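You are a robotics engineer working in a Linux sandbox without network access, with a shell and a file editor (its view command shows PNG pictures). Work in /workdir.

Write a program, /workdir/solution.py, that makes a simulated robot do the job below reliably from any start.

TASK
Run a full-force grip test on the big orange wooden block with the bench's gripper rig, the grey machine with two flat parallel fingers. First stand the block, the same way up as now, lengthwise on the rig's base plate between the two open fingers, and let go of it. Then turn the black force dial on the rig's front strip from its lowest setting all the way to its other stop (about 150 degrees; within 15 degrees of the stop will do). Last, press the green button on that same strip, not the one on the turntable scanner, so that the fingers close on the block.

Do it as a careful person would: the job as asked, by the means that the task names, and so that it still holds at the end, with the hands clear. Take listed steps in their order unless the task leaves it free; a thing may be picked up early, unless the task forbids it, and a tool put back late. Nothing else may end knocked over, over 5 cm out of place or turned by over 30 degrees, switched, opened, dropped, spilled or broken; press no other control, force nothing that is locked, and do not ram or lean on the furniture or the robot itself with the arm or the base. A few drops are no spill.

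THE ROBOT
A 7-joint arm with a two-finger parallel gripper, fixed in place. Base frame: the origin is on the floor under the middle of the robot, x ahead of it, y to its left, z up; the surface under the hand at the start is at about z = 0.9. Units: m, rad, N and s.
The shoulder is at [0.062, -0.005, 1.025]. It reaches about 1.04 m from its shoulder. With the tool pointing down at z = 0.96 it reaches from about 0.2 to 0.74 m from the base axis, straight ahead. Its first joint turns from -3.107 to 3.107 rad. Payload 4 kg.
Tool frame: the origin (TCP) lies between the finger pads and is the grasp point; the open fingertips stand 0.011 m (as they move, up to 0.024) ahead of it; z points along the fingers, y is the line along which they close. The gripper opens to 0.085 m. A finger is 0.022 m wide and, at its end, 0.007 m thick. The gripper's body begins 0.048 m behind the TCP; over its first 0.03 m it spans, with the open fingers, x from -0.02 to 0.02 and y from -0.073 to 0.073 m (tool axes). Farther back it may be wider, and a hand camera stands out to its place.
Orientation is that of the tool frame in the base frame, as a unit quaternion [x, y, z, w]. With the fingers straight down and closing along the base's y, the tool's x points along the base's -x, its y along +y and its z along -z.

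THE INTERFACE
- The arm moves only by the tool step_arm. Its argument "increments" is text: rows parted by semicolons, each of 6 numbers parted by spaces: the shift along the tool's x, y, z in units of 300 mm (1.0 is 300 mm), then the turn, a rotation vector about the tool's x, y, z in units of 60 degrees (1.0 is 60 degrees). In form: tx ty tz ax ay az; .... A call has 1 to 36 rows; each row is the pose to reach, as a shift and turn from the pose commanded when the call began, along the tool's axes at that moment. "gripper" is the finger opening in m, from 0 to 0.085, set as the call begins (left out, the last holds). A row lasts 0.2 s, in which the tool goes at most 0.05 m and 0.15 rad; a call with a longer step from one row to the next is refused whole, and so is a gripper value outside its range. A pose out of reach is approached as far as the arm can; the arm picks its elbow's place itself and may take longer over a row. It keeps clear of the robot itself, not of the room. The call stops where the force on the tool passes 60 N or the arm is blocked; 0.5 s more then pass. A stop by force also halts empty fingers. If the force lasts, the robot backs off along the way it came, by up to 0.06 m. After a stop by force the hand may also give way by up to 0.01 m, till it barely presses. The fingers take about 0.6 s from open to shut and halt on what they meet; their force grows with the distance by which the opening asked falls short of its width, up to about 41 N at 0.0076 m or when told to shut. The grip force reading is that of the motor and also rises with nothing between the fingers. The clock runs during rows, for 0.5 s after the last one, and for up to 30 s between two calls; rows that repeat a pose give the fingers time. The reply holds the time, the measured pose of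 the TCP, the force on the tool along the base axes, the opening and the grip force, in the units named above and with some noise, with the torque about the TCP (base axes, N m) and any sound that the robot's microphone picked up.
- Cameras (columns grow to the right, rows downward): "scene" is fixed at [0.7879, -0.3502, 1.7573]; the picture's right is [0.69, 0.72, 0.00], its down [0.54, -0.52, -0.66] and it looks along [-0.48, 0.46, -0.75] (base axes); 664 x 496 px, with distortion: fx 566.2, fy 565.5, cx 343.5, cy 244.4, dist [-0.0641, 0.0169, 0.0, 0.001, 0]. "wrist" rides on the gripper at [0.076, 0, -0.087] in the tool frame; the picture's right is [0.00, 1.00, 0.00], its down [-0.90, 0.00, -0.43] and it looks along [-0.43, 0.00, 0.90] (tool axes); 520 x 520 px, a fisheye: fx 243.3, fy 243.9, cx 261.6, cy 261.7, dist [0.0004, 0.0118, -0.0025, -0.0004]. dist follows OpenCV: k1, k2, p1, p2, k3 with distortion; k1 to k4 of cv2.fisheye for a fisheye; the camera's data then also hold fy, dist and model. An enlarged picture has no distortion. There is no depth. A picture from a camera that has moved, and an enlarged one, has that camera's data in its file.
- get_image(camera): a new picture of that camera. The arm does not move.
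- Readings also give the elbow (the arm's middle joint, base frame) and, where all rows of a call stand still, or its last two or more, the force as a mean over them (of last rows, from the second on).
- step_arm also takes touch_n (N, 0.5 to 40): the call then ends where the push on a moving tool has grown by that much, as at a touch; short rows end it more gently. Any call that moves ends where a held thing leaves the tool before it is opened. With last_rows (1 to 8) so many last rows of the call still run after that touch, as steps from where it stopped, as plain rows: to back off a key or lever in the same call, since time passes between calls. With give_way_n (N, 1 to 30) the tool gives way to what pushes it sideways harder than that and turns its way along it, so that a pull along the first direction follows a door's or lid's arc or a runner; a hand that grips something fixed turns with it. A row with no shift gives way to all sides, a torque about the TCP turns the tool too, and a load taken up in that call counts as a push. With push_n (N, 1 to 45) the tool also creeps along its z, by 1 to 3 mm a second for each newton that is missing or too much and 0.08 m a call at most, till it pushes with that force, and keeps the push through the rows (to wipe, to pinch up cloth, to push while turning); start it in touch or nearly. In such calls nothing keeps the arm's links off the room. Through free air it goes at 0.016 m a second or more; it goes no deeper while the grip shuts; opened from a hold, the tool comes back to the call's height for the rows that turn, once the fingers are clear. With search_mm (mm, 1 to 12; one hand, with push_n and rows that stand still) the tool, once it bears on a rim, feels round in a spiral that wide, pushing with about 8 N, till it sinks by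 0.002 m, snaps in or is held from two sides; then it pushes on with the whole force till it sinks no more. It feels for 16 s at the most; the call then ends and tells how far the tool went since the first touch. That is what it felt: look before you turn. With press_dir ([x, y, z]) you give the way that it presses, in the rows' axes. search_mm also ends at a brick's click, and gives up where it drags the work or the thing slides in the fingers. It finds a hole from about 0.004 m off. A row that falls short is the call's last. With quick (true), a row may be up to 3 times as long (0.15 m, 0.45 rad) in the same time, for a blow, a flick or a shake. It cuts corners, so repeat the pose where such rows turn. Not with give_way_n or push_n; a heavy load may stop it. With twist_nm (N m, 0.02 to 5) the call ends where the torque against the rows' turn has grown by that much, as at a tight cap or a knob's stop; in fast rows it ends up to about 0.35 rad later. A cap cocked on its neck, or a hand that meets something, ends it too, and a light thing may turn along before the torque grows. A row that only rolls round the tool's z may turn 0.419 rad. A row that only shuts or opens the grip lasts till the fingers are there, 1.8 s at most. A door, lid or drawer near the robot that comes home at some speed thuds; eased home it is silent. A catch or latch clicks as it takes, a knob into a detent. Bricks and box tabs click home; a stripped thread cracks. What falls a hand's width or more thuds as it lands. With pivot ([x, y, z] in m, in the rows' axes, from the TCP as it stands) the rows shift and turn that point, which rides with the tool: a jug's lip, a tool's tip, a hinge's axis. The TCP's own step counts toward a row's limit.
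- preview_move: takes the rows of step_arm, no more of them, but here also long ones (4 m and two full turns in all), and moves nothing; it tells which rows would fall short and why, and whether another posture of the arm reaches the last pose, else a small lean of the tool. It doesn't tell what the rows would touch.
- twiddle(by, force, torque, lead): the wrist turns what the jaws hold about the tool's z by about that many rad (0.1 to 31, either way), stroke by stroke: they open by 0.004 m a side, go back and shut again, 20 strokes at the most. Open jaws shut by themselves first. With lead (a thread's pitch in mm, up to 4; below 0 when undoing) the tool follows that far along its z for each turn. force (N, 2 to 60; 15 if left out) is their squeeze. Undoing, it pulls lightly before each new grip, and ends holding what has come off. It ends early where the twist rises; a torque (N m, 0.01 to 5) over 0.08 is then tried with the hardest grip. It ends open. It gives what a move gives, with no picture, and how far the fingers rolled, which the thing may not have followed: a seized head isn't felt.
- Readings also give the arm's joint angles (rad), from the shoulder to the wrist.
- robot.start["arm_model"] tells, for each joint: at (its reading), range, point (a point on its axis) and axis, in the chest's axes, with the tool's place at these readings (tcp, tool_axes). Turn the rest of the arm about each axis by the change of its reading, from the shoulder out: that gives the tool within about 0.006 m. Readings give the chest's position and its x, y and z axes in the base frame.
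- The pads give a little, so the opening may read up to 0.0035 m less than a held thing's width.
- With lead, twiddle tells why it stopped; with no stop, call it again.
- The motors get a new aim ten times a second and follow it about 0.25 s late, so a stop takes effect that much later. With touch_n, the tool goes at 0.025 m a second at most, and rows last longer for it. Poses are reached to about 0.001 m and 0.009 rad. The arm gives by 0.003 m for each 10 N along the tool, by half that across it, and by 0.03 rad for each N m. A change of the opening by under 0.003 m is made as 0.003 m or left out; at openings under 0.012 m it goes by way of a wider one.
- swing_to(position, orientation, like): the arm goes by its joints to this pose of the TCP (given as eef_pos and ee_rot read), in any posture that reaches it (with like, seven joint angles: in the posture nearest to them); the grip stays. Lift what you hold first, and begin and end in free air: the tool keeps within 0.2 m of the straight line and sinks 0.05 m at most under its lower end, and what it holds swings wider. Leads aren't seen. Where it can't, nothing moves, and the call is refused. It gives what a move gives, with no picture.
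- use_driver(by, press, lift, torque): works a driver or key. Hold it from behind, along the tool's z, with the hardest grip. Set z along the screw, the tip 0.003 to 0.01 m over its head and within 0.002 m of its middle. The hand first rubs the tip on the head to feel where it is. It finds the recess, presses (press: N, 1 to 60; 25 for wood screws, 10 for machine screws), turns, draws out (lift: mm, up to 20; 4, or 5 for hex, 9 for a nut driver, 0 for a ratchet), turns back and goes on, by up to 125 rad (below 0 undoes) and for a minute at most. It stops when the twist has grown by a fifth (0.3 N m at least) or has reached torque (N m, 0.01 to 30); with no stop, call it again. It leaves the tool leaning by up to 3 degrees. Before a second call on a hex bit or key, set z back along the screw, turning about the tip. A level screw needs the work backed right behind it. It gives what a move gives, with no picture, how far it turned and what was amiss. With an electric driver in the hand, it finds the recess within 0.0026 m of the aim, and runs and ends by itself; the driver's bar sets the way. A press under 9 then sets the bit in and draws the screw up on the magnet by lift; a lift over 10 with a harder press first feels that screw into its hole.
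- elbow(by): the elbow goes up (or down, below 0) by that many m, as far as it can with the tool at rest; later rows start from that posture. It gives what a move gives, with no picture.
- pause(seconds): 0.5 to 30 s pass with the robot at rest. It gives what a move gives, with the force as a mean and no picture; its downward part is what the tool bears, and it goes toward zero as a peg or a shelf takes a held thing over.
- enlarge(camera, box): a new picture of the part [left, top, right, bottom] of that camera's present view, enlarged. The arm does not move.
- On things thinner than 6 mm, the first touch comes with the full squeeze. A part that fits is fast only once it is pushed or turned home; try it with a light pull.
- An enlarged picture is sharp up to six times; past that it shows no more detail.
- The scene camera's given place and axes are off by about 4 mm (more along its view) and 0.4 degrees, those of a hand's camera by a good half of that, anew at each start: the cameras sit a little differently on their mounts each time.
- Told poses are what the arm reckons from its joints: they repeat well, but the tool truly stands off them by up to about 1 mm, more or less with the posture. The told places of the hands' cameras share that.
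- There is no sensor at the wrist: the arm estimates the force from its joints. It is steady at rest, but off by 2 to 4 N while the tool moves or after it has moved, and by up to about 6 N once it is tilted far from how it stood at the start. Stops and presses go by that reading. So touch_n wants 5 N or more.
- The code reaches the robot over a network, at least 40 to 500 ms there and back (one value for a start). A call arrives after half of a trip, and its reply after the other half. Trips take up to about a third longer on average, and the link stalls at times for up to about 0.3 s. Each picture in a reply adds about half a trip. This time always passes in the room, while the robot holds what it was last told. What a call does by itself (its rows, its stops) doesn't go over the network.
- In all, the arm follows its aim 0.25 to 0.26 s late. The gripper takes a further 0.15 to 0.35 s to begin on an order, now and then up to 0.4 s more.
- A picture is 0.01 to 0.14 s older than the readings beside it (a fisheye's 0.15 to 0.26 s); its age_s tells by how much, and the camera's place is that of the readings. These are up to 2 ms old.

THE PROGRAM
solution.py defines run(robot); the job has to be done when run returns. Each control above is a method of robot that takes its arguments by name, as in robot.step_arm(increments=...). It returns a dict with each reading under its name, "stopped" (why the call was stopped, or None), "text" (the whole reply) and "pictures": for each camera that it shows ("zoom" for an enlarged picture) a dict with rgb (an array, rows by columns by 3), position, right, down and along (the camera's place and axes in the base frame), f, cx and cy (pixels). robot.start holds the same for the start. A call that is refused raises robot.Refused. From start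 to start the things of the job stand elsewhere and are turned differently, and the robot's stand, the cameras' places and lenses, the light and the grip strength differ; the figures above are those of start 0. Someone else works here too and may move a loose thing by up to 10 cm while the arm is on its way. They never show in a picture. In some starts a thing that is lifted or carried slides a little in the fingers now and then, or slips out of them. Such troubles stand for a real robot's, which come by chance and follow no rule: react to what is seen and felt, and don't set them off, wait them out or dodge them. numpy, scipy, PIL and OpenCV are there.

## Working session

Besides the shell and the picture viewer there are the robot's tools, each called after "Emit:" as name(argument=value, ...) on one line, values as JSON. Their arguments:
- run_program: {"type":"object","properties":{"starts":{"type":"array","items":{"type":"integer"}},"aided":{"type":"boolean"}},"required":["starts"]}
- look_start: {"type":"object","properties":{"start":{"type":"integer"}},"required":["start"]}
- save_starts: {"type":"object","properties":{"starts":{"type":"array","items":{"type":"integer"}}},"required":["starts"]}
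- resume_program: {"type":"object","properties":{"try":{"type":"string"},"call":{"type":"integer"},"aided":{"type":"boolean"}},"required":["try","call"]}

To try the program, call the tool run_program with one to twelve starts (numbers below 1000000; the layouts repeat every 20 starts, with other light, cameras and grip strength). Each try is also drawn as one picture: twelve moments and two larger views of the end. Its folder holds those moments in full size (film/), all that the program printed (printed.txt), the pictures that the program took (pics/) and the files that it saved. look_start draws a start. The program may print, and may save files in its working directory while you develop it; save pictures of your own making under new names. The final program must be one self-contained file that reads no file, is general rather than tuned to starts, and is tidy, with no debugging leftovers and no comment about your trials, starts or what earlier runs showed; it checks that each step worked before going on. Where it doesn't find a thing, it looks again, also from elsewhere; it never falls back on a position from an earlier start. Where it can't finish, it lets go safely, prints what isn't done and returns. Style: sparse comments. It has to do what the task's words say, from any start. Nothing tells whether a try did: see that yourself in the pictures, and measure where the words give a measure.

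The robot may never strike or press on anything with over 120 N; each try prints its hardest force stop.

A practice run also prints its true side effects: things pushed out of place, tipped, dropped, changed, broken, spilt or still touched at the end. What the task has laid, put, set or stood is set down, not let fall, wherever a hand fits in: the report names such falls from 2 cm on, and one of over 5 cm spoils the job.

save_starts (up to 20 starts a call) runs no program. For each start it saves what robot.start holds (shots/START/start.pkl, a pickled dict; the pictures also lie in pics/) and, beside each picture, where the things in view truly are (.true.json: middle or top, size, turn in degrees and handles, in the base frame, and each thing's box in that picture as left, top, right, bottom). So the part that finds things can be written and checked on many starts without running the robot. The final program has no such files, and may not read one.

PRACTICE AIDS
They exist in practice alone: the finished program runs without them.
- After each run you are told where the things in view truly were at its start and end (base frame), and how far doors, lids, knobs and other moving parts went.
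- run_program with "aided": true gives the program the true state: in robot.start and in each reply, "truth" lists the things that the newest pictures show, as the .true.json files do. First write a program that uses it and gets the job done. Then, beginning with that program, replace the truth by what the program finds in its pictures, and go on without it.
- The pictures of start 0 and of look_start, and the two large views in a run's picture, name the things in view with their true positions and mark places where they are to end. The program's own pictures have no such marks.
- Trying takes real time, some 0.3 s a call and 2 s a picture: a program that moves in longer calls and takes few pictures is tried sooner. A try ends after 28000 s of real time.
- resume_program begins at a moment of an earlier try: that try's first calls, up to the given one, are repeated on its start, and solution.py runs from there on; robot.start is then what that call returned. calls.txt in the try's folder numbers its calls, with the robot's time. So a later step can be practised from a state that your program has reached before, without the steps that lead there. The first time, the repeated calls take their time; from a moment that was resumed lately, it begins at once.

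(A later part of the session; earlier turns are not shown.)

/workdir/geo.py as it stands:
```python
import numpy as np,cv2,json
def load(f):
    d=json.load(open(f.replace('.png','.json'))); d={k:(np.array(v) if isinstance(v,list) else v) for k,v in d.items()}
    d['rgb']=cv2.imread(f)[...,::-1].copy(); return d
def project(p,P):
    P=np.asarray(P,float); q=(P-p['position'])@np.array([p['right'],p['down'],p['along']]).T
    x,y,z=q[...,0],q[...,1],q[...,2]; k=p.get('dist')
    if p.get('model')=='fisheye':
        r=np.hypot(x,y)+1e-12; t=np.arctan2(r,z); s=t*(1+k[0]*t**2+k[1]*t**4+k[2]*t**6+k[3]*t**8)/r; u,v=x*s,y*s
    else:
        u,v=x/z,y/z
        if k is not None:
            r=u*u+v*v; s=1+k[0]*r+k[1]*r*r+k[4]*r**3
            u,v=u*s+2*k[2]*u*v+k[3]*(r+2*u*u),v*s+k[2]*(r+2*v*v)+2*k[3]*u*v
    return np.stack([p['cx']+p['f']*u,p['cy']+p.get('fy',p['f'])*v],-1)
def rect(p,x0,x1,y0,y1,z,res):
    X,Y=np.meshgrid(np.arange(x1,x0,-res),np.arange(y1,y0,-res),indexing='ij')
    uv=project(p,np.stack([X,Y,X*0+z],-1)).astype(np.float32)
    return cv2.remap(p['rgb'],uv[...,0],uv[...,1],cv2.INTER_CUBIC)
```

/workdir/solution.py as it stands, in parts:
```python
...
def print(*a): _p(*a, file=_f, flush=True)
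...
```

Emit:
run_program(starts=[1,2,3,5,8,10,15,18], aided=true)

```text
start 1: the program ran to its end; ended at 73 s after 56 calls; force stops 0; side effects: none; picture: runs/004_start1/film.png
truly, at the start (base frame, m): wooden block middle [0.456, -0.163, 0.946], turned -62.0 degrees; gripper test bed top [0.526, 0.32, 0.912], turned 180.0 degrees; grip force dial middle [0.411, 0.23, 0.945], turned to -75.0 degrees (shut -75.0, open 75.0); close button middle [0.421, 0.435, 0.936], slid to -0.0 (shut 0.0, open 0.004); gripper finger middle [0.558, 0.257, 0.947], slid to 0.0 (shut 0.0, open 0.05); open button middle [0.421, 0.37, 0.936], slid to -0.0 (shut 0.0, open 0.004); gripper finger middle [0.558, 0.383, 0.947], slid to 0.0 (shut 0.0, open 0.05); scan button middle [0.541, -0.145, 0.951], slid to -0.0 (shut 0.0, open 0.004); scanner turntable middle [0.671, -0.06, 0.952], turned to 0.0 degrees (shut 0.0, open 360.0); left workbench drawer middle [0.502, 0.029, 0.776], slid to 0.0 (shut 0.0, open 0.465)
truly, at the end (base frame, m): wooden block middle [0.525, 0.32, 0.959], turned 0.0 degrees; grip force dial middle [0.411, 0.23, 0.945], turned to 74.4 degrees (shut -75.0, open 75.0); close button middle [0.421, 0.435, 0.936], slid to -0.0 (shut 0.0, open 0.004); open button middle [0.421, 0.37, 0.936], slid to -0.0 (shut 0.0, open 0.004); gripper finger middle [0.558, 0.358, 0.947], slid to 0.0245 (shut 0.0, open 0.05); gripper finger middle [0.558, 0.282, 0.947], slid to 0.0245 (shut 0.0, open 0.05); left workbench drawer middle [0.502, 0.029, 0.776], slid to 0.0 (shut 0.0, open 0.465); scanner turntable middle [0.671, -0.06, 0.952], turned to 0.0 degrees (shut 0.0, open 360.0)
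truly, parts that move: grip force dial turns from -75 (shut) to 75 (open) degrees: -75 at the start, -75 to 74.5 on the way, 74.4 at the end; close button slides from 0 (shut) to 4 (open) mm: -0 at the start, -0 to 4 on the way, -0 at the end; gripper finger slides from 0 (shut) to 50 (open) mm: 0 at the start, 0 to 24.5 on the way, 24.5 at the end; open button slides from 0 (shut) to 4 (open) mm: -0 at the start, -0 to -0 on the way, -0 at the end; scan button slides from 0 (shut) to 4 (open) mm: -0 at the start, -0 to -0 on the way, -0 at the end; scanner turntable turns from 0 (shut) to 360 (open) degrees: 0 at the start, 0 to 0 on the way, 0 at the end; left workbench drawer slides from 0 (shut) to 465 (open) mm: 0 at the start, 0 to 0 on the way, 0 at the end

start 2: the program ran to its end; ended at 31 s after 22 calls; force stops 0; side effects: block tipped; picture: runs/004_start2/film.png
truly, at the start (base frame, m): wooden block middle [0.526, -0.097, 0.946], turned 150.0 degrees; gripper test bed top [0.626, 0.27, 0.912], turned 180.0 degrees; grip force dial middle [0.511, 0.18, 0.945], turned to -75.0 degrees (shut -75.0, open 75.0); close button middle [0.521, 0.385, 0.936], slid to -0.0 (shut 0.0, open 0.004); open button middle [0.521, 0.32, 0.936], slid to -0.0 (shut 0.0, open 0.004); gripper finger middle [0.658, 0.207, 0.947], slid to 0.0 (shut 0.0, open 0.05); gripper finger middle [0.658, 0.333, 0.947], slid to 0.0 (shut 0.0, open 0.05)
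truly, at the end (base frame, m): wooden block middle [0.586, 0.144, 0.959], turned 170.0 degrees; gripper test bed top [0.626, 0.27, 0.912], turned 180.0 degrees; grip force dial middle [0.511, 0.18, 0.945], turned to -74.6 degrees (shut -75.0, open 75.0); close button middle [0.521, 0.385, 0.936], slid to -0.0 (shut 0.0, open 0.004); gripper finger middle [0.658, 0.207, 0.947], slid to 0.0001 (shut 0.0, open 0.05); scan button middle [0.641, -0.195, 0.951], slid to -0.0 (shut 0.0, open 0.004); open button middle [0.521, 0.32, 0.936], slid to -0.0 (shut 0.0, open 0.004); scanner turntable middle [0.771, -0.11, 0.952], turned to 0.0 degrees (shut 0.0, open 360.0); gripper finger middle [0.658, 0.333, 0.947], slid to 0.0001 (shut 0.0, open 0.05); battery pack middle [0.761, -0.262, 0.945], turned -94.0 degrees
truly, parts that move: grip force dial turns from -75 (shut) to 75 (open) degrees: -75 at the start, -75 to -74.6 on the way, -74.6 at the end; close button slides from 0 (shut) to 4 (open) mm: -0 at the start, -0 to -0 on the way, -0 at the end; open button slides from 0 (shut) to 4 (open) mm: -0 at the start, -0 to -0 on the way, -0 at the end; gripper finger slides from 0 (shut) to 50 (open) mm: 0 at the start, 0 to 0.1 on the way, 0.1 at the end; left workbench drawer slides from 0 (shut) to 465 (open) mm: 0 at the start, 0 to 0 on the way, 0 at the end; scan button slides from 0 (shut) to 4 (open) mm: -0 at the start, -0 to -0 on the way, -0 at the end; scanner turntable turns from 0 (shut) to 360 (open) degrees: 0 at the start, 0 to 0 on the way, 0 at the end

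start 3: the program ran to its end; ended at 43 s after 21 calls; force stops 0; side effects: none; picture: runs/004_start3/film.png
truly, at the start (base frame, m): wooden block middle [0.447, -0.067, 0.946], turned 14.0 degrees; gripper test bed top [0.576, 0.32, 0.912], turned 180.0 degrees; grip force dial middle [0.461, 0.23, 0.945], turned to -75.0 degrees (shut -75.0, open 75.0); close button middle [0.471, 0.435, 0.936], slid to -0.0 (shut 0.0, open 0.004); scan button middle [0.591, -0.145, 0.951], slid to -0.0 (shut 0.0, open 0.004); scanner turntable middle [0.721, -0.06, 0.952], turned to 0.0 degrees (shut 0.0, open 360.0)
truly, at the end (base frame, m): wooden block middle [0.447, 0.027, 0.946], turned 18.0 degrees; gripper test bed top [0.576, 0.32, 0.912], turned 180.0 degrees; grip force dial middle [0.461, 0.23, 0.945], turned to -75.0 degrees (shut -75.0, open 75.0); close button middle [0.471, 0.435, 0.936], slid to -0.0 (shut 0.0, open 0.004); gripper finger middle [0.608, 0.257, 0.947], slid to 0.0 (shut 0.0, open 0.05); open button middle [0.471, 0.37, 0.936], slid to -0.0 (shut 0.0, open 0.004); gripper finger middle [0.608, 0.383, 0.947], slid to 0.0 (shut 0.0, open 0.05); left workbench drawer middle [0.552, 0.029, 0.776], slid to 0.0 (shut 0.0, open 0.465); scan button middle [0.591, -0.145, 0.951], slid to -0.0 (shut 0.0, open 0.004); scanner turntable middle [0.721, -0.06, 0.952], turned to 0.0 degrees (shut 0.0, open 360.0)
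truly, parts that move: grip force dial turns from -75 (shut) to 75 (open) degrees: -75 at the start, -75 to -75 on the way, -75 at the end; close button slides from 0 (shut) to 4 (open) mm: -0 at the start, -0 to -0 on the way, -0 at the end; scan button slides from 0 (shut) to 4 (open) mm: -0 at the start, -0 to -0 on the way, -0 at the end; scanner turntable turns from 0 (shut) to 360 (open) degrees: 0 at the start, 0 to 0 on the way, 0 at the end; gripper finger slides from 0 (shut) to 50 (open) mm: 0 at the start, 0 to 0 on the way, 0 at the end; left workbench drawer slides from 0 (shut) to 465 (open) mm: 0 at the start, 0 to 0 on the way, 0 at the end; open button slides from 0 (shut) to 4 (open) mm: -0 at the start, -0 to -0 on the way, -0 at the end

start 5: the program ran to its end; ended at 92 s after 56 calls; force stops 0; side effects: none; picture: runs/004_start5/film.png
truly, at the start (base frame, m): wooden block middle [0.421, -0.081, 0.946], turned -72.0 degrees; gripper test bed top [0.526, 0.32, 0.912], turned 180.0 degrees; grip force dial middle [0.411, 0.23, 0.945], turned to -75.0 degrees (shut -75.0, open 75.0); close button middle [0.421, 0.435, 0.936], slid to -0.0 (shut 0.0, open 0.004); scan button middle [0.541, -0.145, 0.951], slid to -0.0 (shut 0.0, open 0.004); gripper finger middle [0.558, 0.257, 0.947], slid to 0.0 (shut 0.0, open 0.05); scanner turntable middle [0.671, -0.06, 0.952], turned to 0.0 degrees (shut 0.0, open 360.0); open button middle [0.421, 0.37, 0.936], slid to -0.0 (shut 0.0, open 0.004); gripper finger middle [0.558, 0.383, 0.947], slid to 0.0 (shut 0.0, open 0.05); battery pack middle [0.661, -0.222, 0.945], turned -94.0 degrees
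truly, at the end (base frame, m): wooden block middle [0.526, 0.32, 0.959], turned 0.0 degrees; grip force dial middle [0.411, 0.23, 0.945], turned to 73.7 degrees (shut -75.0, open 75.0); close button middle [0.421, 0.435, 0.936], slid to -0.0 (shut 0.0, open 0.004); gripper finger middle [0.558, 0.358, 0.947], slid to 0.0245 (shut 0.0, open 0.05); gripper finger middle [0.558, 0.281, 0.947], slid to 0.0245 (shut 0.0, open 0.05); open button middle [0.421, 0.37, 0.936], slid to -0.0 (shut 0.0, open 0.004); scanner turntable middle [0.671, -0.06, 0.952], turned to 0.0 degrees (shut 0.0, open 360.0)
truly, parts that move: grip force dial turns from -75 (shut) to 75 (open) degrees: -75 at the start, -75 to 73.7 on the way, 73.7 at the end; close button slides from 0 (shut) to 4 (open) mm: -0 at the start, -0 to 4 on the way, -0 at the end; scan button slides from 0 (shut) to 4 (open) mm: -0 at the start, -0 to -0 on the way, -0 at the end; gripper finger slides from 0 (shut) to 50 (open) mm: 0 at the start, 0 to 24.5 on the way, 24.5 at the end; scanner turntable turns from 0 (shut) to 360 (open) degrees: 0 at the start, 0 to 0 on the way, 0 at the end; open button slides from 0 (shut) to 4 (open) mm: -0 at the start, -0 to -0 on the way, -0 at the end

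start 8: the program ran to its end; ended at 79 s after 55 calls; force stops 0; side effects: none; picture: runs/004_start8/film.png
truly, at the start (base frame, m): wooden block middle [0.542, -0.045, 0.946], turned -11.0 degrees; gripper test bed top [0.626, 0.32, 0.912], turned 180.0 degrees; grip force dial middle [0.511, 0.23, 0.945], turned to -75.0 degrees (shut -75.0, open 75.0); close button middle [0.521, 0.435, 0.936], slid to -0.0 (shut 0.0, open 0.004); open button middle [0.521, 0.37, 0.936], slid to -0.0 (shut 0.0, open 0.004)
truly, at the end (base frame, m): wooden block middle [0.627, 0.32, 0.958], turned 180.0 degrees; grip force dial middle [0.511, 0.23, 0.945], turned to 75.0 degrees (shut -75.0, open 75.0); close button middle [0.521, 0.435, 0.936], slid to -0.0 (shut 0.0, open 0.004); gripper finger middle [0.658, 0.358, 0.947], slid to 0.0245 (shut 0.0, open 0.05); gripper finger middle [0.658, 0.281, 0.947], slid to 0.0245 (shut 0.0, open 0.05); open button middle [0.521, 0.37, 0.936], slid to -0.0 (shut 0.0, open 0.004); black mains lead middle [0.96, 0.222, 0.919]; scanner turntable middle [0.771, -0.06, 0.952], turned to 0.0 degrees (shut 0.0, open 360.0)
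truly, parts that move: grip force dial turns from -75 (shut) to 75 (open) degrees: -75 at the start, -75 to 75 on the way, 75 at the end; close button slides from 0 (shut) to 4 (open) mm: -0 at the start, -0 to 4 on the way, -0 at the end; open button slides from 0 (shut) to 4 (open) mm: -0 at the start, -0 to -0 on the way, -0 at the end; gripper finger slides from 0 (shut) to 50 (open) mm: 0 at the start, 0 to 24.5 on the way, 24.5 at the end; left workbench drawer slides from 0 (shut) to 465 (open) mm: 0 at the start, 0 to 0 on the way, 0 at the end; scanner turntable turns from 0 (shut) to 360 (open) degrees: 0 at the start, 0 to 0 on the way, 0 at the end; scan button slides from 0 (shut) to 4 (open) mm: -0 at the start, -0 to -0 on the way, -0 at the end

start 10: the program crashed; ended at 1219 s after 1002 calls; force stops 0; side effects: block is still touched; picture: runs/004_start10/film.png
truly, at the start (base frame, m): wooden block middle [0.562, 0.003, 0.946], turned 76.0 degrees; gripper test bed top [0.626, 0.32, 0.912], turned 180.0 degrees; grip force dial middle [0.511, 0.23, 0.945], turned to -75.0 degrees (shut -75.0, open 75.0); close button middle [0.521, 0.435, 0.936], slid to -0.0 (shut 0.0, open 0.004); scan button middle [0.641, -0.145, 0.951], slid to -0.0 (shut 0.0, open 0.004)
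truly, at the end (base frame, m): wooden block middle [0.622, 0.22, 0.978], turned 158.0 degrees; gripper test bed top [0.626, 0.32, 0.912], turned 180.0 degrees; grip force dial middle [0.511, 0.23, 0.945], turned to -75.0 degrees (shut -75.0, open 75.0); close button middle [0.521, 0.435, 0.936], slid to -0.0 (shut 0.0, open 0.004); gripper finger middle [0.658, 0.266, 0.947], slid to 0.0086 (shut 0.0, open 0.05); gripper finger middle [0.658, 0.374, 0.947], slid to 0.0086 (shut 0.0, open 0.05); open button middle [0.521, 0.37, 0.936], slid to -0.0 (shut 0.0, open 0.004); left workbench drawer middle [0.602, 0.029, 0.776], slid to 0.0 (shut 0.0, open 0.465); scanner turntable middle [0.771, -0.06, 0.952], turned to 0.0 degrees (shut 0.0, open 360.0); black mains lead middle [0.96, 0.222, 0.919]; scan button middle [0.641, -0.145, 0.951], slid to -0.0 (shut 0.0, open 0.004)
truly, parts that move: grip force dial turns from -75 (shut) to 75 (open) degrees: -75 at the start, -75 to -75 on the way, -75 at the end; close button slides from 0 (shut) to 4 (open) mm: -0 at the start, -0 to -0 on the way, -0 at the end; scan button slides from 0 (shut) to 4 (open) mm: -0 at the start, -0 to -0 on the way, -0 at the end; open button slides from 0 (shut) to 4 (open) mm: -0 at the start, -0 to -0 on the way, -0 at the end; gripper finger slides from 0 (shut) to 50 (open) mm: 0 at the start, 0 to 8.6 on the way, 8.6 at the end; left workbench drawer slides from 0 (shut) to 465 (open) mm: 0 at the start, 0 to 0 on the way, 0 at the end; scanner turntable turns from 0 (shut) to 360 (open) degrees: 0 at the start, 0 to 0 on the way, 0 at the end
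^^^^^^^^^^^^^^^^^^^^^^^^^^^^^^^^^^^^^^^^^^^^^^^^^^^^^^^^^^^^^^^^^^^^^^^^^^^^^^^^^^^^^^^^^^^^^^^^^^^^^^^^^^^^^^^^^^^^^^^^^^^^^^^^^^^^^^^^^^^^^^^^^^^^^^^^^^^^^^^^^^^^^^^^^
  File "solution.py", line 6, in print
    def print(*a): _p(*a, file=_f, flush=True)
                   ~~^^^^^^^^^^^^^^^^^^^^^^^^^
    return array2string(a, max_line_width, precision, suppress_small, ' ', "")
    return _array2string(a, options, separator, prefix)
    return f(self, *args, **kwargs)
    format_function = _get_format_function(data, **options)
    return formatdict['float']()
           ~~~~~~~~~~~~~~~~~~~^^
    'float': lambda: FloatingFormat(
                     ~~~~~~~~~~~~~~^
        data, precision, floatmode, suppress, sign, legacy=legacy),
        ^^^^^^^^^^^^^^^^^^^^^^^^^^^^^^^^^^^^^^^^^^^^^^^^^^^^^^^^^^
    self.fillFormat(data)
    ~~~~~~~~~~~~~~~^^^^^^
    max_val = np.max(abs_non_zero)
    return _wrapreduction(a, np.maximum, 'max', axis, None, out,
                          keepdims=keepdims, initial=initial, where=where)
RecursionError: maximum recursion depth exceeded

start 15: the program ran to its end; ended at 77 s after 54 calls; force stops 0; side effects: none; picture: runs/004_start15/film.png
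truly, at the start (base frame, m): wooden block middle [0.604, 0.081, 0.946], turned -159.0 degrees; gripper test bed top [0.626, 0.32, 0.912], turned 180.0 degrees; grip force dial middle [0.511, 0.23, 0.945], turned to -75.0 degrees (shut -75.0, open 75.0); close button middle [0.521, 0.435, 0.936], slid to -0.0 (shut 0.0, open 0.004); open button middle [0.521, 0.37, 0.936], slid to -0.0 (shut 0.0, open 0.004)
truly, at the end (base frame, m): wooden block middle [0.625, 0.32, 0.959], turned 0.0 degrees; grip force dial middle [0.511, 0.23, 0.945], turned to 75.0 degrees (shut -75.0, open 75.0); close button middle [0.521, 0.435, 0.936], slid to -0.0 (shut 0.0, open 0.004); gripper finger middle [0.658, 0.358, 0.947], slid to 0.0245 (shut 0.0, open 0.05); open button middle [0.521, 0.37, 0.936], slid to -0.0 (shut 0.0, open 0.004); gripper finger middle [0.658, 0.281, 0.947], slid to 0.0245 (shut 0.0, open 0.05); black mains lead middle [0.96, 0.222, 0.919]; scanner turntable middle [0.771, -0.06, 0.952], turned to 0.0 degrees (shut 0.0, open 360.0)
truly, parts that move: grip force dial turns from -75 (shut) to 75 (open) degrees: -75 at the start, -75 to 75 on the way, 75 at the end; close button slides from 0 (shut) to 4 (open) mm: -0 at the start, -0 to 4 on the way, -0 at the end; open button slides from 0 (shut) to 4 (open) mm: -0 at the start, -0 to -0 on the way, -0 at the end; gripper finger slides from 0 (shut) to 50 (open) mm: 0 at the start, 0 to 24.5 on the way, 24.5 at the end; left workbench drawer slides from 0 (shut) to 465 (open) mm: 0 at the start, 0 to 0 on the way, 0 at the end; scanner turntable turns from 0 (shut) to 360 (open) degrees: 0 at the start, 0 to 0 on the way, 0 at the end; scan button slides from 0 (shut) to 4 (open) mm: -0 at the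 start, -0 to -0 on the way, -0 at the end

start 18: the program ran to its end; ended at 17 s after 18 calls; force stops 0; side effects: none; picture: runs/004_start18/film.png
truly, at the start (base frame, m): wooden block middle [0.512, 0.145, 0.946], turned 23.0 degrees; gripper test bed top [0.576, 0.37, 0.912], turned 180.0 degrees; grip force dial middle [0.461, 0.28, 0.945], turned to -75.0 degrees (shut -75.0, open 75.0); close button middle [0.471, 0.485, 0.936], slid to -0.0 (shut 0.0, open 0.004); gripper finger middle [0.608, 0.307, 0.947], slid to 0.0 (shut 0.0, open 0.05); scanner turntable middle [0.721, -0.01, 0.952], turned to 0.0 degrees (shut 0.0, open 360.0)
truly, at the end (base frame, m): wooden block middle [0.512, 0.145, 0.946], turned 23.0 degrees; gripper test bed top [0.576, 0.37, 0.912], turned 180.0 degrees; grip force dial middle [0.461, 0.28, 0.945], turned to -75.0 degrees (shut -75.0, open 75.0); close button middle [0.471, 0.485, 0.936], slid to -0.0 (shut 0.0, open 0.004); gripper finger middle [0.608, 0.307, 0.947], slid to 0.0 (shut 0.0, open 0.05); scan button middle [0.591, -0.095, 0.951], slid to -0.0 (shut 0.0, open 0.004); open button middle [0.471, 0.42, 0.936], slid to -0.0 (shut 0.0, open 0.004); scanner turntable middle [0.721, -0.01, 0.952], turned to 0.0 degrees (shut 0.0, open 360.0); gripper finger middle [0.608, 0.433, 0.947], slid to 0.0 (shut 0.0, open 0.05)
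truly, parts that move: grip force dial turns from -75 (shut) to 75 (open) degrees: -75 at the start, -75 to -75 on the way, -75 at the end; close button slides from 0 (shut) to 4 (open) mm: -0 at the start, -0 to -0 on the way, -0 at the end; gripper finger slides from 0 (shut) to 50 (open) mm: 0 at the start, 0 to 0 on the way, 0 at the end; scanner turntable turns from 0 (shut) to 360 (open) degrees: 0 at the start, 0 to 0 on the way, 0 at the end; open button slides from 0 (shut) to 4 (open) mm: -0 at the start, -0 to -0 on the way, -0 at the end; scan button slides from 0 (shut) to 4 (open) mm: -0 at the start, -0 to -0 on the way, -0 at the end
```

```bash
cd /workdir; for s in 2 3 10 18; do echo == $s; head -26 runs/004_start$s/log.txt | sed -e 's/err \[[^]]*\]//; s/dial -75.0 finger.*//; s/T [-0-9.]* //' | cut -c1-260 | head -$([ $s = 10 ] && echo 18 || echo 20); done; for s in 1 5 8 15; do echo == $s; grep -E -A1 '^(lift|carry|over|set)' runs/004_start$s/log.txt | grep block | tr '\n' ' ' | sed 's/dial -75.0 finger 0.0//g'; echo;  done
```

```text
== 2
    block [0.526, -0.097, 0.946] 150.0 0 
rig 2.3  p [0.5564 0.271  1.0999] yaw -0.1/0.0 F [0.6, -2.1, -0.1] w 0.0851 0.0 q [ 0.2  0.8 -1.1  0.7  0.7  1.9  2.3] None []
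    block [0.526, -0.097, 0.946] 150.0 0 
 6.0  p [0.5411 0.0866 1.0801] yaw -105.1/-105.1 F [0.6, 0.7, 0.5] w 0.0851 0.1 q [-0.3  0.5 -0.8  1.2  0.4  1.6  0.8] None []
hover 9.8  p [ 0.527  -0.0974  1.0591] yaw -209.9/-210.0 F [0.9, 0.7, -0.4] w 0.0851 0.1 q [-0.4  0.4 -0.3  1.3  0.1  1.4 -0.4] None []
    block [0.524, -0.028, 0.946] 147.0 0 
 12.8  p [ 0.5251 -0.063   1.0596] yaw -121.4/-121.5 F [1.4, -1.6, 0.3] w 0.0851 0.1 q [-0.6  0.5 -0.7  1.3  0.3  1.5  0.9] None []
hover 16.0  p [ 0.5247 -0.028   1.0603] yaw -32.8/-33.0 F [-1.1, -3.0, -0.3] w 0.0851 0.2 q [-0.7  0.6 -1.1  1.3  0.5  1.5  2.2] None []
    block [0.524, -0.028, 0.946] 147.0 0 
down 20.8  p [ 0.5236 -0.0273  0.963 ] yaw -32.9/-33.0 F [0.2, 0.3, 2.3] w 0.0851 0.0 q [-0.7  0.7 -1.1  1.5  0.6  1.3  2.1] None []
    block [0.524, -0.028, 0.946] 147.0 0 
grip 22.9  p [ 0.5231 -0.0276  0.9632] yaw -33.2/-32.9 F [1.4, -0.7, -0.3] w 0.0568 31.9 q [-0.7  0.7 -1.1  1.5  0.6  1.3  2.1] None ['mean force: [-0.45, -0.12, 1.79]']
    block [0.524, -0.028, 0.947] 147.0 0 
lift 24.8  p [ 0.5251 -0.0282  1.045 ] yaw -32.9/-33.0 F [0.4, -0.8, -3.5] w 0.0552 32.4 q [-0.7  0.6 -1.1  1.4  0.5  1.5  2.2] None []
    block [0.523, -0.027, 0.987] 146.0 0 
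carry 27.0  p [0.5502 0.1209 1.0445] yaw -16.6/-16.5 F [-0.4, -0.9, -2.9] w 0.0552 32.1 q [-0.3  0.7 -1.1  1.2  0.6  1.6  2.2] None []
    block [0.548, 0.122, 0.984] 163.0 1 
carry 28.7  p [0.5602 0.1805 1.0431] yaw -10.1/0.0 F [0.8, -1.5, -1.2] w 0.0 18.7 q [-0.1  0.8 -1.1  1.1  0.6  1.6  2.2] stopped in row 3: the held thing left the tool; the commanded pose is now the measured one ['stopped in row 3: the held thing left the tool
    block [0.586, 0.143, 0.96] 170.0 90 dial -74.7 finger 0.0001
    block [0.586, 0.144, 0.959] 170.0 90 dial -74.6 finger 0.0001
== 3
    block [0.447, -0.067, 0.946] 14.0 0 
 3.8  p [0.3992 0.0094 1.1797] yaw -270.0/-270.1 F [-1.5, -0.9, -1.8] w 0.0851 0.0 q [ 0.1  0.1  0.1  1.4 -0.   1.7 -1.6] None []
 7.4  p [0.4351 0.1126 1.1532] yaw -180.0/-180.1 F [-0.3, -0.9, 1.3] w 0.0851 0.2 q [ 0.2  0.2 -0.1  1.3  0.   1.6 -0.3] None []
 10.8  p [0.4708 0.2162 1.1265] yaw -90.0/-90.0 F [-0.2, -0.7, -1.3] w 0.0851 0.1 q [ 0.2  0.4 -0.4  1.1  0.2  1.6  1. ] None []
rig 14.5  p [0.5071 0.3198 1.0994] yaw -0.1/0.0 F [0.0, -1.6, -1.8] w 0.0851 0.1 q [ 0.3  0.7 -0.7  0.8  0.4  1.7  2.3] None []
    block [0.447, -0.067, 0.946] 14.0 0 
hover 20.6  p [ 0.4459 -0.067   1.0598] yaw -166.0/-166.0 F [1.0, -0.5, -0.1] w 0.0851 0.0 q [-0.2  0.2 -0.1  1.6  0.   1.3  0.4] None []
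    block [0.447, -0.067, 0.946] 14.0 0 
down 25.9  p [ 0.4468 -0.0673  0.9636] yaw -165.9/-166.0 F [-1.6, -2.5, -0.7] w 0.0851 0.1 q [-0.2  0.3 -0.1  1.8  0.   1.   0.4] None []
    block [0.447, 0.027, 0.946] 18.0 0 
grip 28.2  p [ 0.4475 -0.067   0.963 ] yaw -165.9/-165.9 F [-1.1, -2.4, -1.0] w 0.0 26.3 q [-0.2  0.3 -0.1  1.8  0.   1.1  0.4] None ['mean force: [-1.33, -2.32, -0.91]']
    block [0.447, 0.027, 0.946] 18.0 0 
lift 30.7  p [ 0.4465 -0.0674  1.0456] yaw -165.9/-166.0 F [-1.2, -0.1, -1.9] w 0.0 26.5 q [-0.2  0.2 -0.1  1.6  0.   1.3  0.4] None []
    block [0.447, 0.027, 0.946] 18.0 0 
carry 35.2  p [0.4878 0.1258 1.0447] yaw -83.4/-83.0 F [0.1, -1.0, -1.5] w 0.0 26.9 q [ 0.   0.4 -0.4  1.4  0.1  1.4  1.3] None []
    block [0.447, 0.027, 0.946] 18.0 0 
carry 39.7  p [0.5252 0.3201 1.0445] yaw 0.0/0.0 F [0.2, -0.3, -1.3] w 0.0 26.6 q [ 0.3  0.7 -0.7  0.9  0.4  1.6  2.3] None []
    block [0.447, 0.027, 0.946] 18.0 0 
    block [0.447, 0.027, 0.946] 18.0 0 
 42.7  p [0.4455 0.1697 1.1045] yaw 0.1/0.0 F [0.0, -0.9, -2.3] w 0.0851 0.1 q [-0.1  0.4 -0.8  1.3  0.2  1.5  2.5] None []
== 10
    block [0.562, 0.003, 0.946] 76.0 0 
rig 3.3  p [0.5037 0.2384 1.1367] yaw -0.1/0.0 F [-0.8, 0.5, -1.6] w 0.0853 0.1 q [ 3.1 -0.8  1.6  1.   0.9  2.   2.1] None ['out of reach, approached as far as the arm can: row 7 (row 7: joint 1 at its end (1 is at the shoulder); short by 0.025 m and 0.0 rad)
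    block [0.562, 0.003, 0.946] 76.0 0 
hover 7.6  p [0.5612 0.003  1.059 ] yaw -104.2/-104.0 F [0.2, 0.8, -1.0] w 0.0853 0.2 q [ 2.5 -0.7  1.9  1.2  0.6  1.6  0.9] None []
    block [0.562, 0.003, 0.946] 76.0 0 
down 12.8  p [0.5626 0.0032 0.9634] yaw -104.1/-104.0 F [1.6, -0.5, -1.4] w 0.0853 0.1 q [ 2.5 -0.8  2.   1.4  0.7  1.4  0.8] None []
    block [0.562, 0.003, 0.946] 76.0 0 
grip 15.7  p [0.5625 0.0033 0.9635] yaw -104.1/-104.1 F [1.9, -0.8, 0.1] w 0.0565 42.6 q [ 2.5 -0.8  2.   1.5  0.7  1.4  0.8] None ['mean force: [1.83, -0.63, 0.12]']
    block [0.562, 0.003, 0.946] 76.0 0 
lift 18.2  p [0.562  0.0028 1.0451] yaw -104.1/-104.0 F [0.7, -1.5, -4.5] w 0.0565 42.0 q [ 2.5 -0.7  1.9  1.3  0.7  1.6  0.8] None []
    block [0.562, 0.003, 1.028] 76.0 0 
carry 21.7  p [0.5681 0.1618 1.0455] yaw -51.7/-52.0 F [-0.2, -0.8, -5.0] w 0.0565 41.6 q [ 2.9 -0.8  1.8  1.1  0.8  1.7  1.4] None []
    block [0.568, 0.161, 1.028] 128.0 0 
carry 24.1  p [0.5727 0.2367 1.0453] yaw -27.1/0.0 F [1.6, -0.9, -3.9] w 0.0565 43.0 q [ 3.1 -1.   1.6  1.   1.1  1.9  1.7] None ['out of reach, approached as far as the arm can: row 5 (row 5: joint 1 at its end (1 is at the shoulder); short by 0.004 m and 0.0
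    block [0.573, 0.237, 1.028] 153.0 0 
over 25.6  p [0.5726 0.2368 1.0453] yaw -27.1/0.0 F [1.7, -1.1, -4.2] w 0.0565 41.9 q [ 3.1 -1.   1.6  1.   1.1  1.9  1.7] None ['out of reach, approached as far as the arm can: row 1 (row 1: joint 1 at its end (1 is at the shoulder); short by 0.016 m and 0.07
    block [0.573, 0.237, 1.028] 153.0 0 
 27.3  p [0.5748 0.237  1.0442] yaw -27.1/-13.5 F [-0.1, -1.3, -4.9] w 0.0565 41.8 q [ 3.1 -1.   1.6  1.   1.1  1.9  1.7] None ['out of reach, approached as far as the arm can: row 2 (row 2: joint 1 at its end (1 is at the shoulder); short by 0.005 m and 0.017
== 18
    block [0.512, 0.145, 0.946] 23.0 0 
rig 8.0  p [0.4678 0.2833 1.1237] yaw -0.1/0.0 F [-0.4, -0.2, 1.5] w 0.0851 0.0 q [ 3.1 -0.8  1.6  1.1  0.8  1.8  2. ] stopped in row 10: the arm was blocked; the commanded pose is now the measured one ['stops so far: 1', 'stopped in row 10: the arm was blocke
    block [0.512, 0.145, 0.946] 23.0 0 
hover 9.0  p [0.4678 0.2833 1.1236] yaw -0.1/-157.0 F [-0.4, -0.2, 1.3] w 0.0851 0.0 q [ 3.1 -0.8  1.6  1.1  0.8  1.8  2. ] None ['out of reach, approached as far as the arm can: row 1 (row 1: joint 1 at its end (1 is at the shoulder); short by 0.007 m and 0.1
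    block [0.512, 0.145, 0.946] 23.0 0 
down 10.1  p [0.4678 0.2833 1.1236] yaw -0.1/-157.0 F [-0.5, -0.2, 1.4] w 0.0851 0.1 q [ 3.1 -0.8  1.6  1.1  0.8  1.8  2. ] None ['out of reach, approached as far as the arm can: row 1 (row 1: joint 1 at its end (1 is at the shoulder); short by 0.01 m and 0.14
    block [0.512, 0.145, 0.946] 23.0 0 
grip 11.6  p [0.4678 0.2833 1.1236] yaw -0.1/-0.1 F [-0.5, -0.1, 1.2] w 0.0 28.0 q [ 3.1 -0.8  1.6  1.1  0.8  1.8  2. ] None ['out of reach, approached as far as the arm can: row 1 (row 1: joint 1 at its end (1 is at the shoulder); short by 0.0 m and 0.052 rad
    block [0.512, 0.145, 0.946] 23.0 0 
lift 12.6  p [0.4678 0.2833 1.1236] yaw -0.1/-157.0 F [-0.5, -0.1, 1.3] w 0.0 28.2 q [ 3.1 -0.8  1.6  1.1  0.8  1.8  2. ] None ['out of reach, approached as far as the arm can: row 1 (row 1: joint 1 at its end (1 is at the shoulder); short by 0.007 m and 0.14 
    block [0.512, 0.145, 0.946] 23.0 0 
carry 13.7  p [0.4678 0.2833 1.1236] yaw -0.1/-78.5 F [-0.5, 0.0, 1.2] w 0.0 28.3 q [ 3.1 -0.8  1.6  1.1  0.8  1.8  2. ] None ['out of reach, approached as far as the arm can: row 1 (row 1: joint 1 at its end (1 is at the shoulder); short by 0.005 m and 0.105 
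    block [0.512, 0.145, 0.946] 23.0 0 
carry 14.7  p [0.4678 0.2833 1.1236] yaw -0.1/0.0 F [-0.4, -0.2, 1.3] w 0.0 28.5 q [ 3.1 -0.8  1.6  1.1  0.8  1.8  2. ] None ['out of reach, approached as far as the arm can: row 1 (row 1: joint 1 at its end (1 is at the shoulder); short by 0.022 m and 0.052 r
    block [0.512, 0.145, 0.946] 23.0 0 
    block [0.512, 0.145, 0.946] 23.0 0 
 16.9  p [0.3873 0.1334 1.184 ] yaw -0.0/0.0 F [-2.5, -0.4, -1.3] w 0.0851 0.1 q [ 2.5 -0.5  1.4  1.3  0.5  1.9  2.2] None ['stops so far: 1']
    block [0.512, 0.145, 0.946] 23.0 0 
== 1
    block [0.379, -0.127, 1.028] -61.0 0      block [0.429, 0.097, 1.028] -31.0 1      block [0.476, 0.321, 1.026] 0.0 0      block [0.527, 0.321, 1.004] 0.0 0      block [0.526, 0.32, 0.959] 0.0 0  
== 5
    block [0.393, -0.151, 1.028] -72.0 1      block [0.434, 0.084, 1.028] -36.0 0      block [0.475, 0.32, 1.027] 0.0 0      block [0.526, 0.319, 1.004] 0.0 1      block [0.525, 0.32, 0.959] 0.0 0  
== 8
    block [0.542, -0.044, 1.028] -11.0 1      block [0.558, 0.138, 1.028] 85.0 1      block [0.577, 0.32, 1.029] 180.0 1      block [0.626, 0.319, 1.003] 180.0 0      block [0.627, 0.322, 0.959] 180.0 0  
== 15
    block [0.604, 0.082, 1.023] -159.0 0      block [0.59, 0.202, 1.025] -80.0 0      block [0.575, 0.32, 1.026] 0.0 0      block [0.625, 0.32, 1.0] 0.0 0      block [0.625, 0.32, 0.959] 0.0 0  
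```

View /workdir/runs/004_start2/film.png

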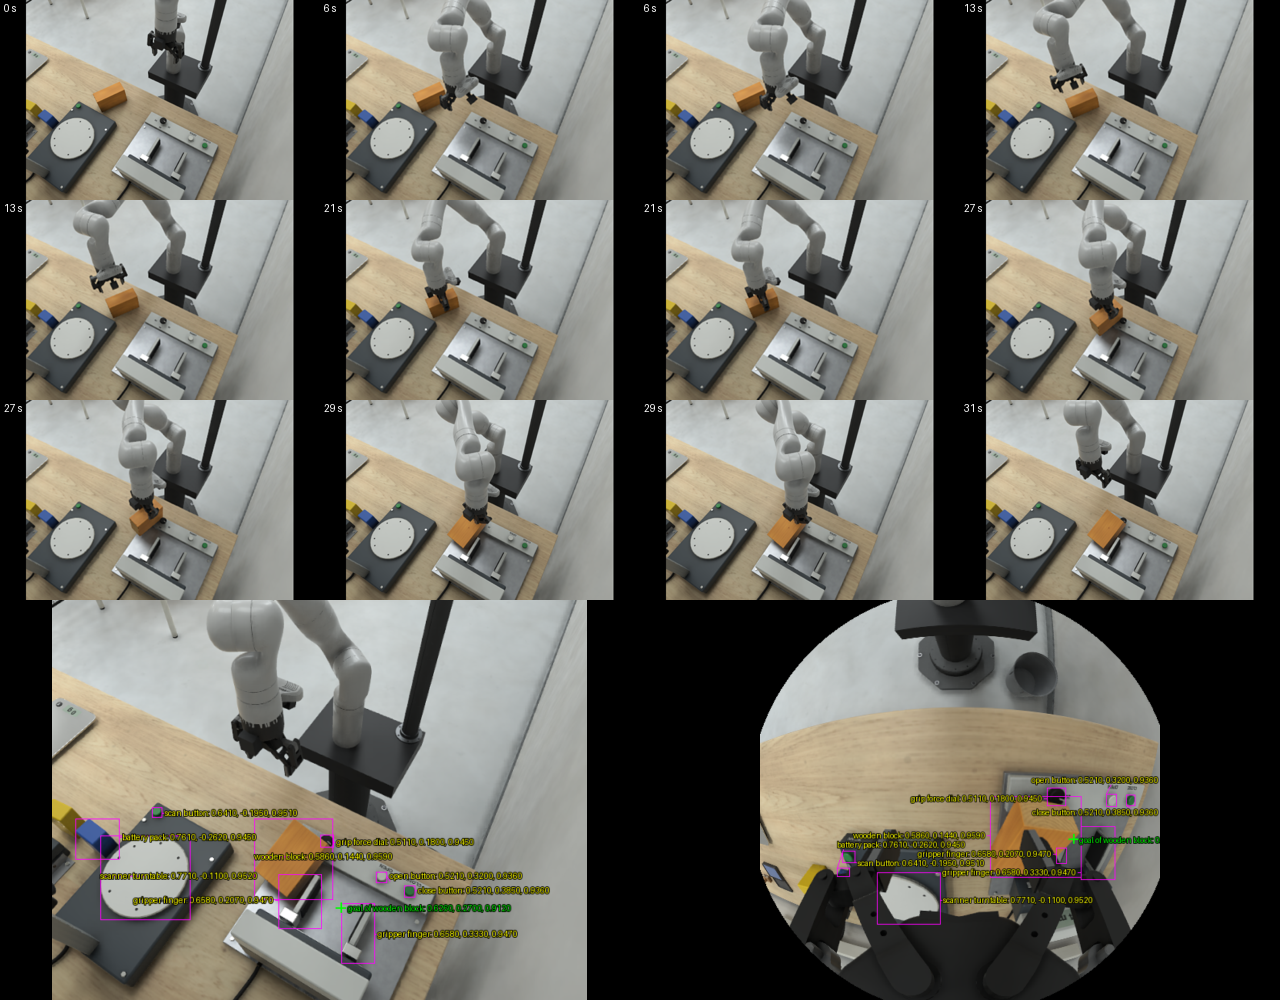

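```bash
cd /workdir; cat > t_col.py <<'E'
from geo import *
import pickle,itertools
def feat(rgb):
    f=cv2.GaussianBlur(rgb.astype(np.float32),(0,0),0.8)+3
    return (f[...,0]-f[...,2])/(f[...,0]+f[...,2]), (f[...,1]-f[...,2])/np.maximum(f[...,0]-f[...,2],1)
out=[]
for s in range(20):
  row=''
  for c in('scene','wrist'):
    p=load(f'shots/{s}/pics/000_{c}.png')
    T=[t for t in json.load(open(f'shots/{s}/pics/000_{c}.true.json'))['things'] if t['name']=='wooden block']
    if not T: continue
    t=T[0]; a=np.radians(t['yaw']); R=np.array([[np.cos(a),-np.sin(a),0],[np.sin(a),np.cos(a),0],[0,0,1]])
    C=np.array(list(itertools.product((-.5,.5),repeat=3)))*t['size']@R.T+t['centre']
    m=np.zeros(p['rgb'].shape[:2],np.uint8); cv2.fillConvexPoly(m,cv2.convexHull(project(p,C).round().astype(np.int32)),1)
    S,H=feat(p['rgb']); V=p['rgb'][...,0]
    i=(cv2.erode(m,np.ones((9,9)))>0)&(S>0.1); o=(cv2.dilate(m,np.ones((41,41)))>0)&(cv2.dilate(m,np.ones((11,11)))==0)&(S>0.1)
    if i.sum()<5: continue
    row+=f' {c} in S{np.percentile(S[i],[3,50,95]).round(2)} H{np.percentile(H[i],[3,97]).round(2)} out S{np.percentile(S[o],[50,97]).round(2)} H{np.median(H[o]):.2f}'
  print(s,row)
ims=[]
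import glob
for s in (1,2,5,15):
  fs=sorted(glob.glob(f'runs/004_start{s}/pics/*wrist.png'))
  k={1:4,2:4,5:4,15:3}[s]
  ims.append(np.hstack([cv2.imread(f)[110:450,60:460] for f in (fs[k],fs[k+1],fs[k+3],fs[min(k+9,len(fs)-1)],fs[-1])]))
cv2.imwrite('/tmp/a.png',np.vstack(ims))
E
python3 t_col.py
```

```text
0  scene in S[0.42 0.45 0.5 ] H[0.48 0.55] out S[0.12 0.13] H0.60 wrist in S[0.34 0.51 0.54] H[0.49 0.58] out S[0.13 0.15] H0.65
1  scene in S[0.23 0.5  0.52] H[0.49 0.54] out S[0.19 0.36] H0.56 wrist in S[0.38 0.46 0.49] H[0.51 0.56] out S[0.15 0.18] H0.63
2  scene in S[0.31 0.51 0.56] H[0.5  0.55] out S[0.13 0.17] H0.65 wrist in S[0.22 0.4  0.5 ] H[0.51 0.59] out S[0.17 0.2 ] H0.62
3  scene in S[0.37 0.58 0.62] H[0.46 0.55] out S[0.22 0.25] H0.56 wrist in S[0.36 0.53 0.55] H[0.49 0.57] out S[0.21 0.24] H0.59
4  scene in S[0.38 0.52 0.54] H[0.51 0.56] out S[0.2  0.22] H0.61 wrist in S[0.4  0.5  0.53] H[0.49 0.54] out S[0.21 0.23] H0.58
5  scene in S[0.44 0.52 0.6 ] H[0.46 0.49] out S[0.2  0.24] H0.54 wrist in S[0.43 0.52 0.54] H[0.46 0.52] out S[0.22 0.24] H0.53
6  scene in S[0.49 0.55 0.58] H[0.5  0.54] out S[0.21 0.23] H0.60 wrist in S[0.34 0.53 0.55] H[0.48 0.56] out S[0.22 0.24] H0.58
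7  scene in S[0.35 0.52 0.54] H[0.47 0.56] out S[0.2  0.21] H0.56 wrist in S[0.47 0.57 0.6 ] H[0.45 0.51] out S[0.19 0.22] H0.52
8  scene in S[0.39 0.47 0.63] H[0.46 0.54] out S[0.2  0.26] H0.56 wrist in S[0.1  0.13 0.4 ] H[0.26 0.94] out S[0.21 0.23] H0.56
9  scene in S[0.31 0.34 0.45] H[0.5  0.72] out S[0.12 0.16] H0.77 wrist in S[0.28 0.58 0.59] H[0.45 0.52] out S[0.2  0.29] H0.56
10  scene in S[0.36 0.56 0.58] H[0.47 0.52] out S[0.17 0.19] H0.57 wrist in S[0.5  0.55 0.59] H[0.46 0.5 ] out S[0.19 0.21] H0.54
11  scene in S[0.38 0.56 0.58] H[0.49 0.54] out S[0.15 0.22] H0.62 wrist in S[0.34 0.46 0.48] H[0.53 0.59] out S[0.15 0.19] H0.65
12  scene in S[0.37 0.43 0.46] H[0.51 0.57] out S[0.16 0.18] H0.62 wrist in S[0.48 0.53 0.59] H[0.45 0.52] out S[0.2  0.23] H0.55
13  scene in S[0.49 0.52 0.55] H[0.47 0.54] out S[0.19 0.2 ] H0.59 wrist in S[0.47 0.58 0.59] H[0.47 0.53] out S[0.18 0.21] H0.57
14  scene in S[0.4  0.48 0.5 ] H[0.48 0.55] out S[0.17 0.19] H0.58 wrist in S[0.11 0.24 0.34] H[0.48 0.57] out S[0.17 0.18] H0.60
15  scene in S[0.55 0.58 0.62] H[0.46 0.49] out S[0.27 0.29] H0.54 wrist in S[0.13 0.54 0.59] H[0.49 0.59] out S[0.2  0.23] H0.61
16  scene in S[0.34 0.49 0.52] H[0.47 0.56] out S[0.17 0.18] H0.60 wrist in S[0.41 0.55 0.57] H[0.46 0.52] out S[0.19 0.47] H0.54
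17  scene in S[0.56 0.58 0.6 ] H[0.46 0.5 ] out S[0.26 0.28] H0.54 wrist in S[0.34 0.52 0.58] H[0.51 0.6 ] out S[0.17 0.19] H0.69
18  scene in S[0.44 0.47 0.49] H[0.54 0.59] out S[0.15 0.16] H0.72 wrist in S[0.31 0.49 0.51] H[0.49 0.57] out S[0.17 0.18] H0.58
19  scene in S[0.39 0.54 0.56] H[0.47 0.52] out S[0.23 0.25] H0.53 wrist in S[0.41 0.53 0.59] H[0.46 0.53] out S[0.2  0.23] H0.54
```

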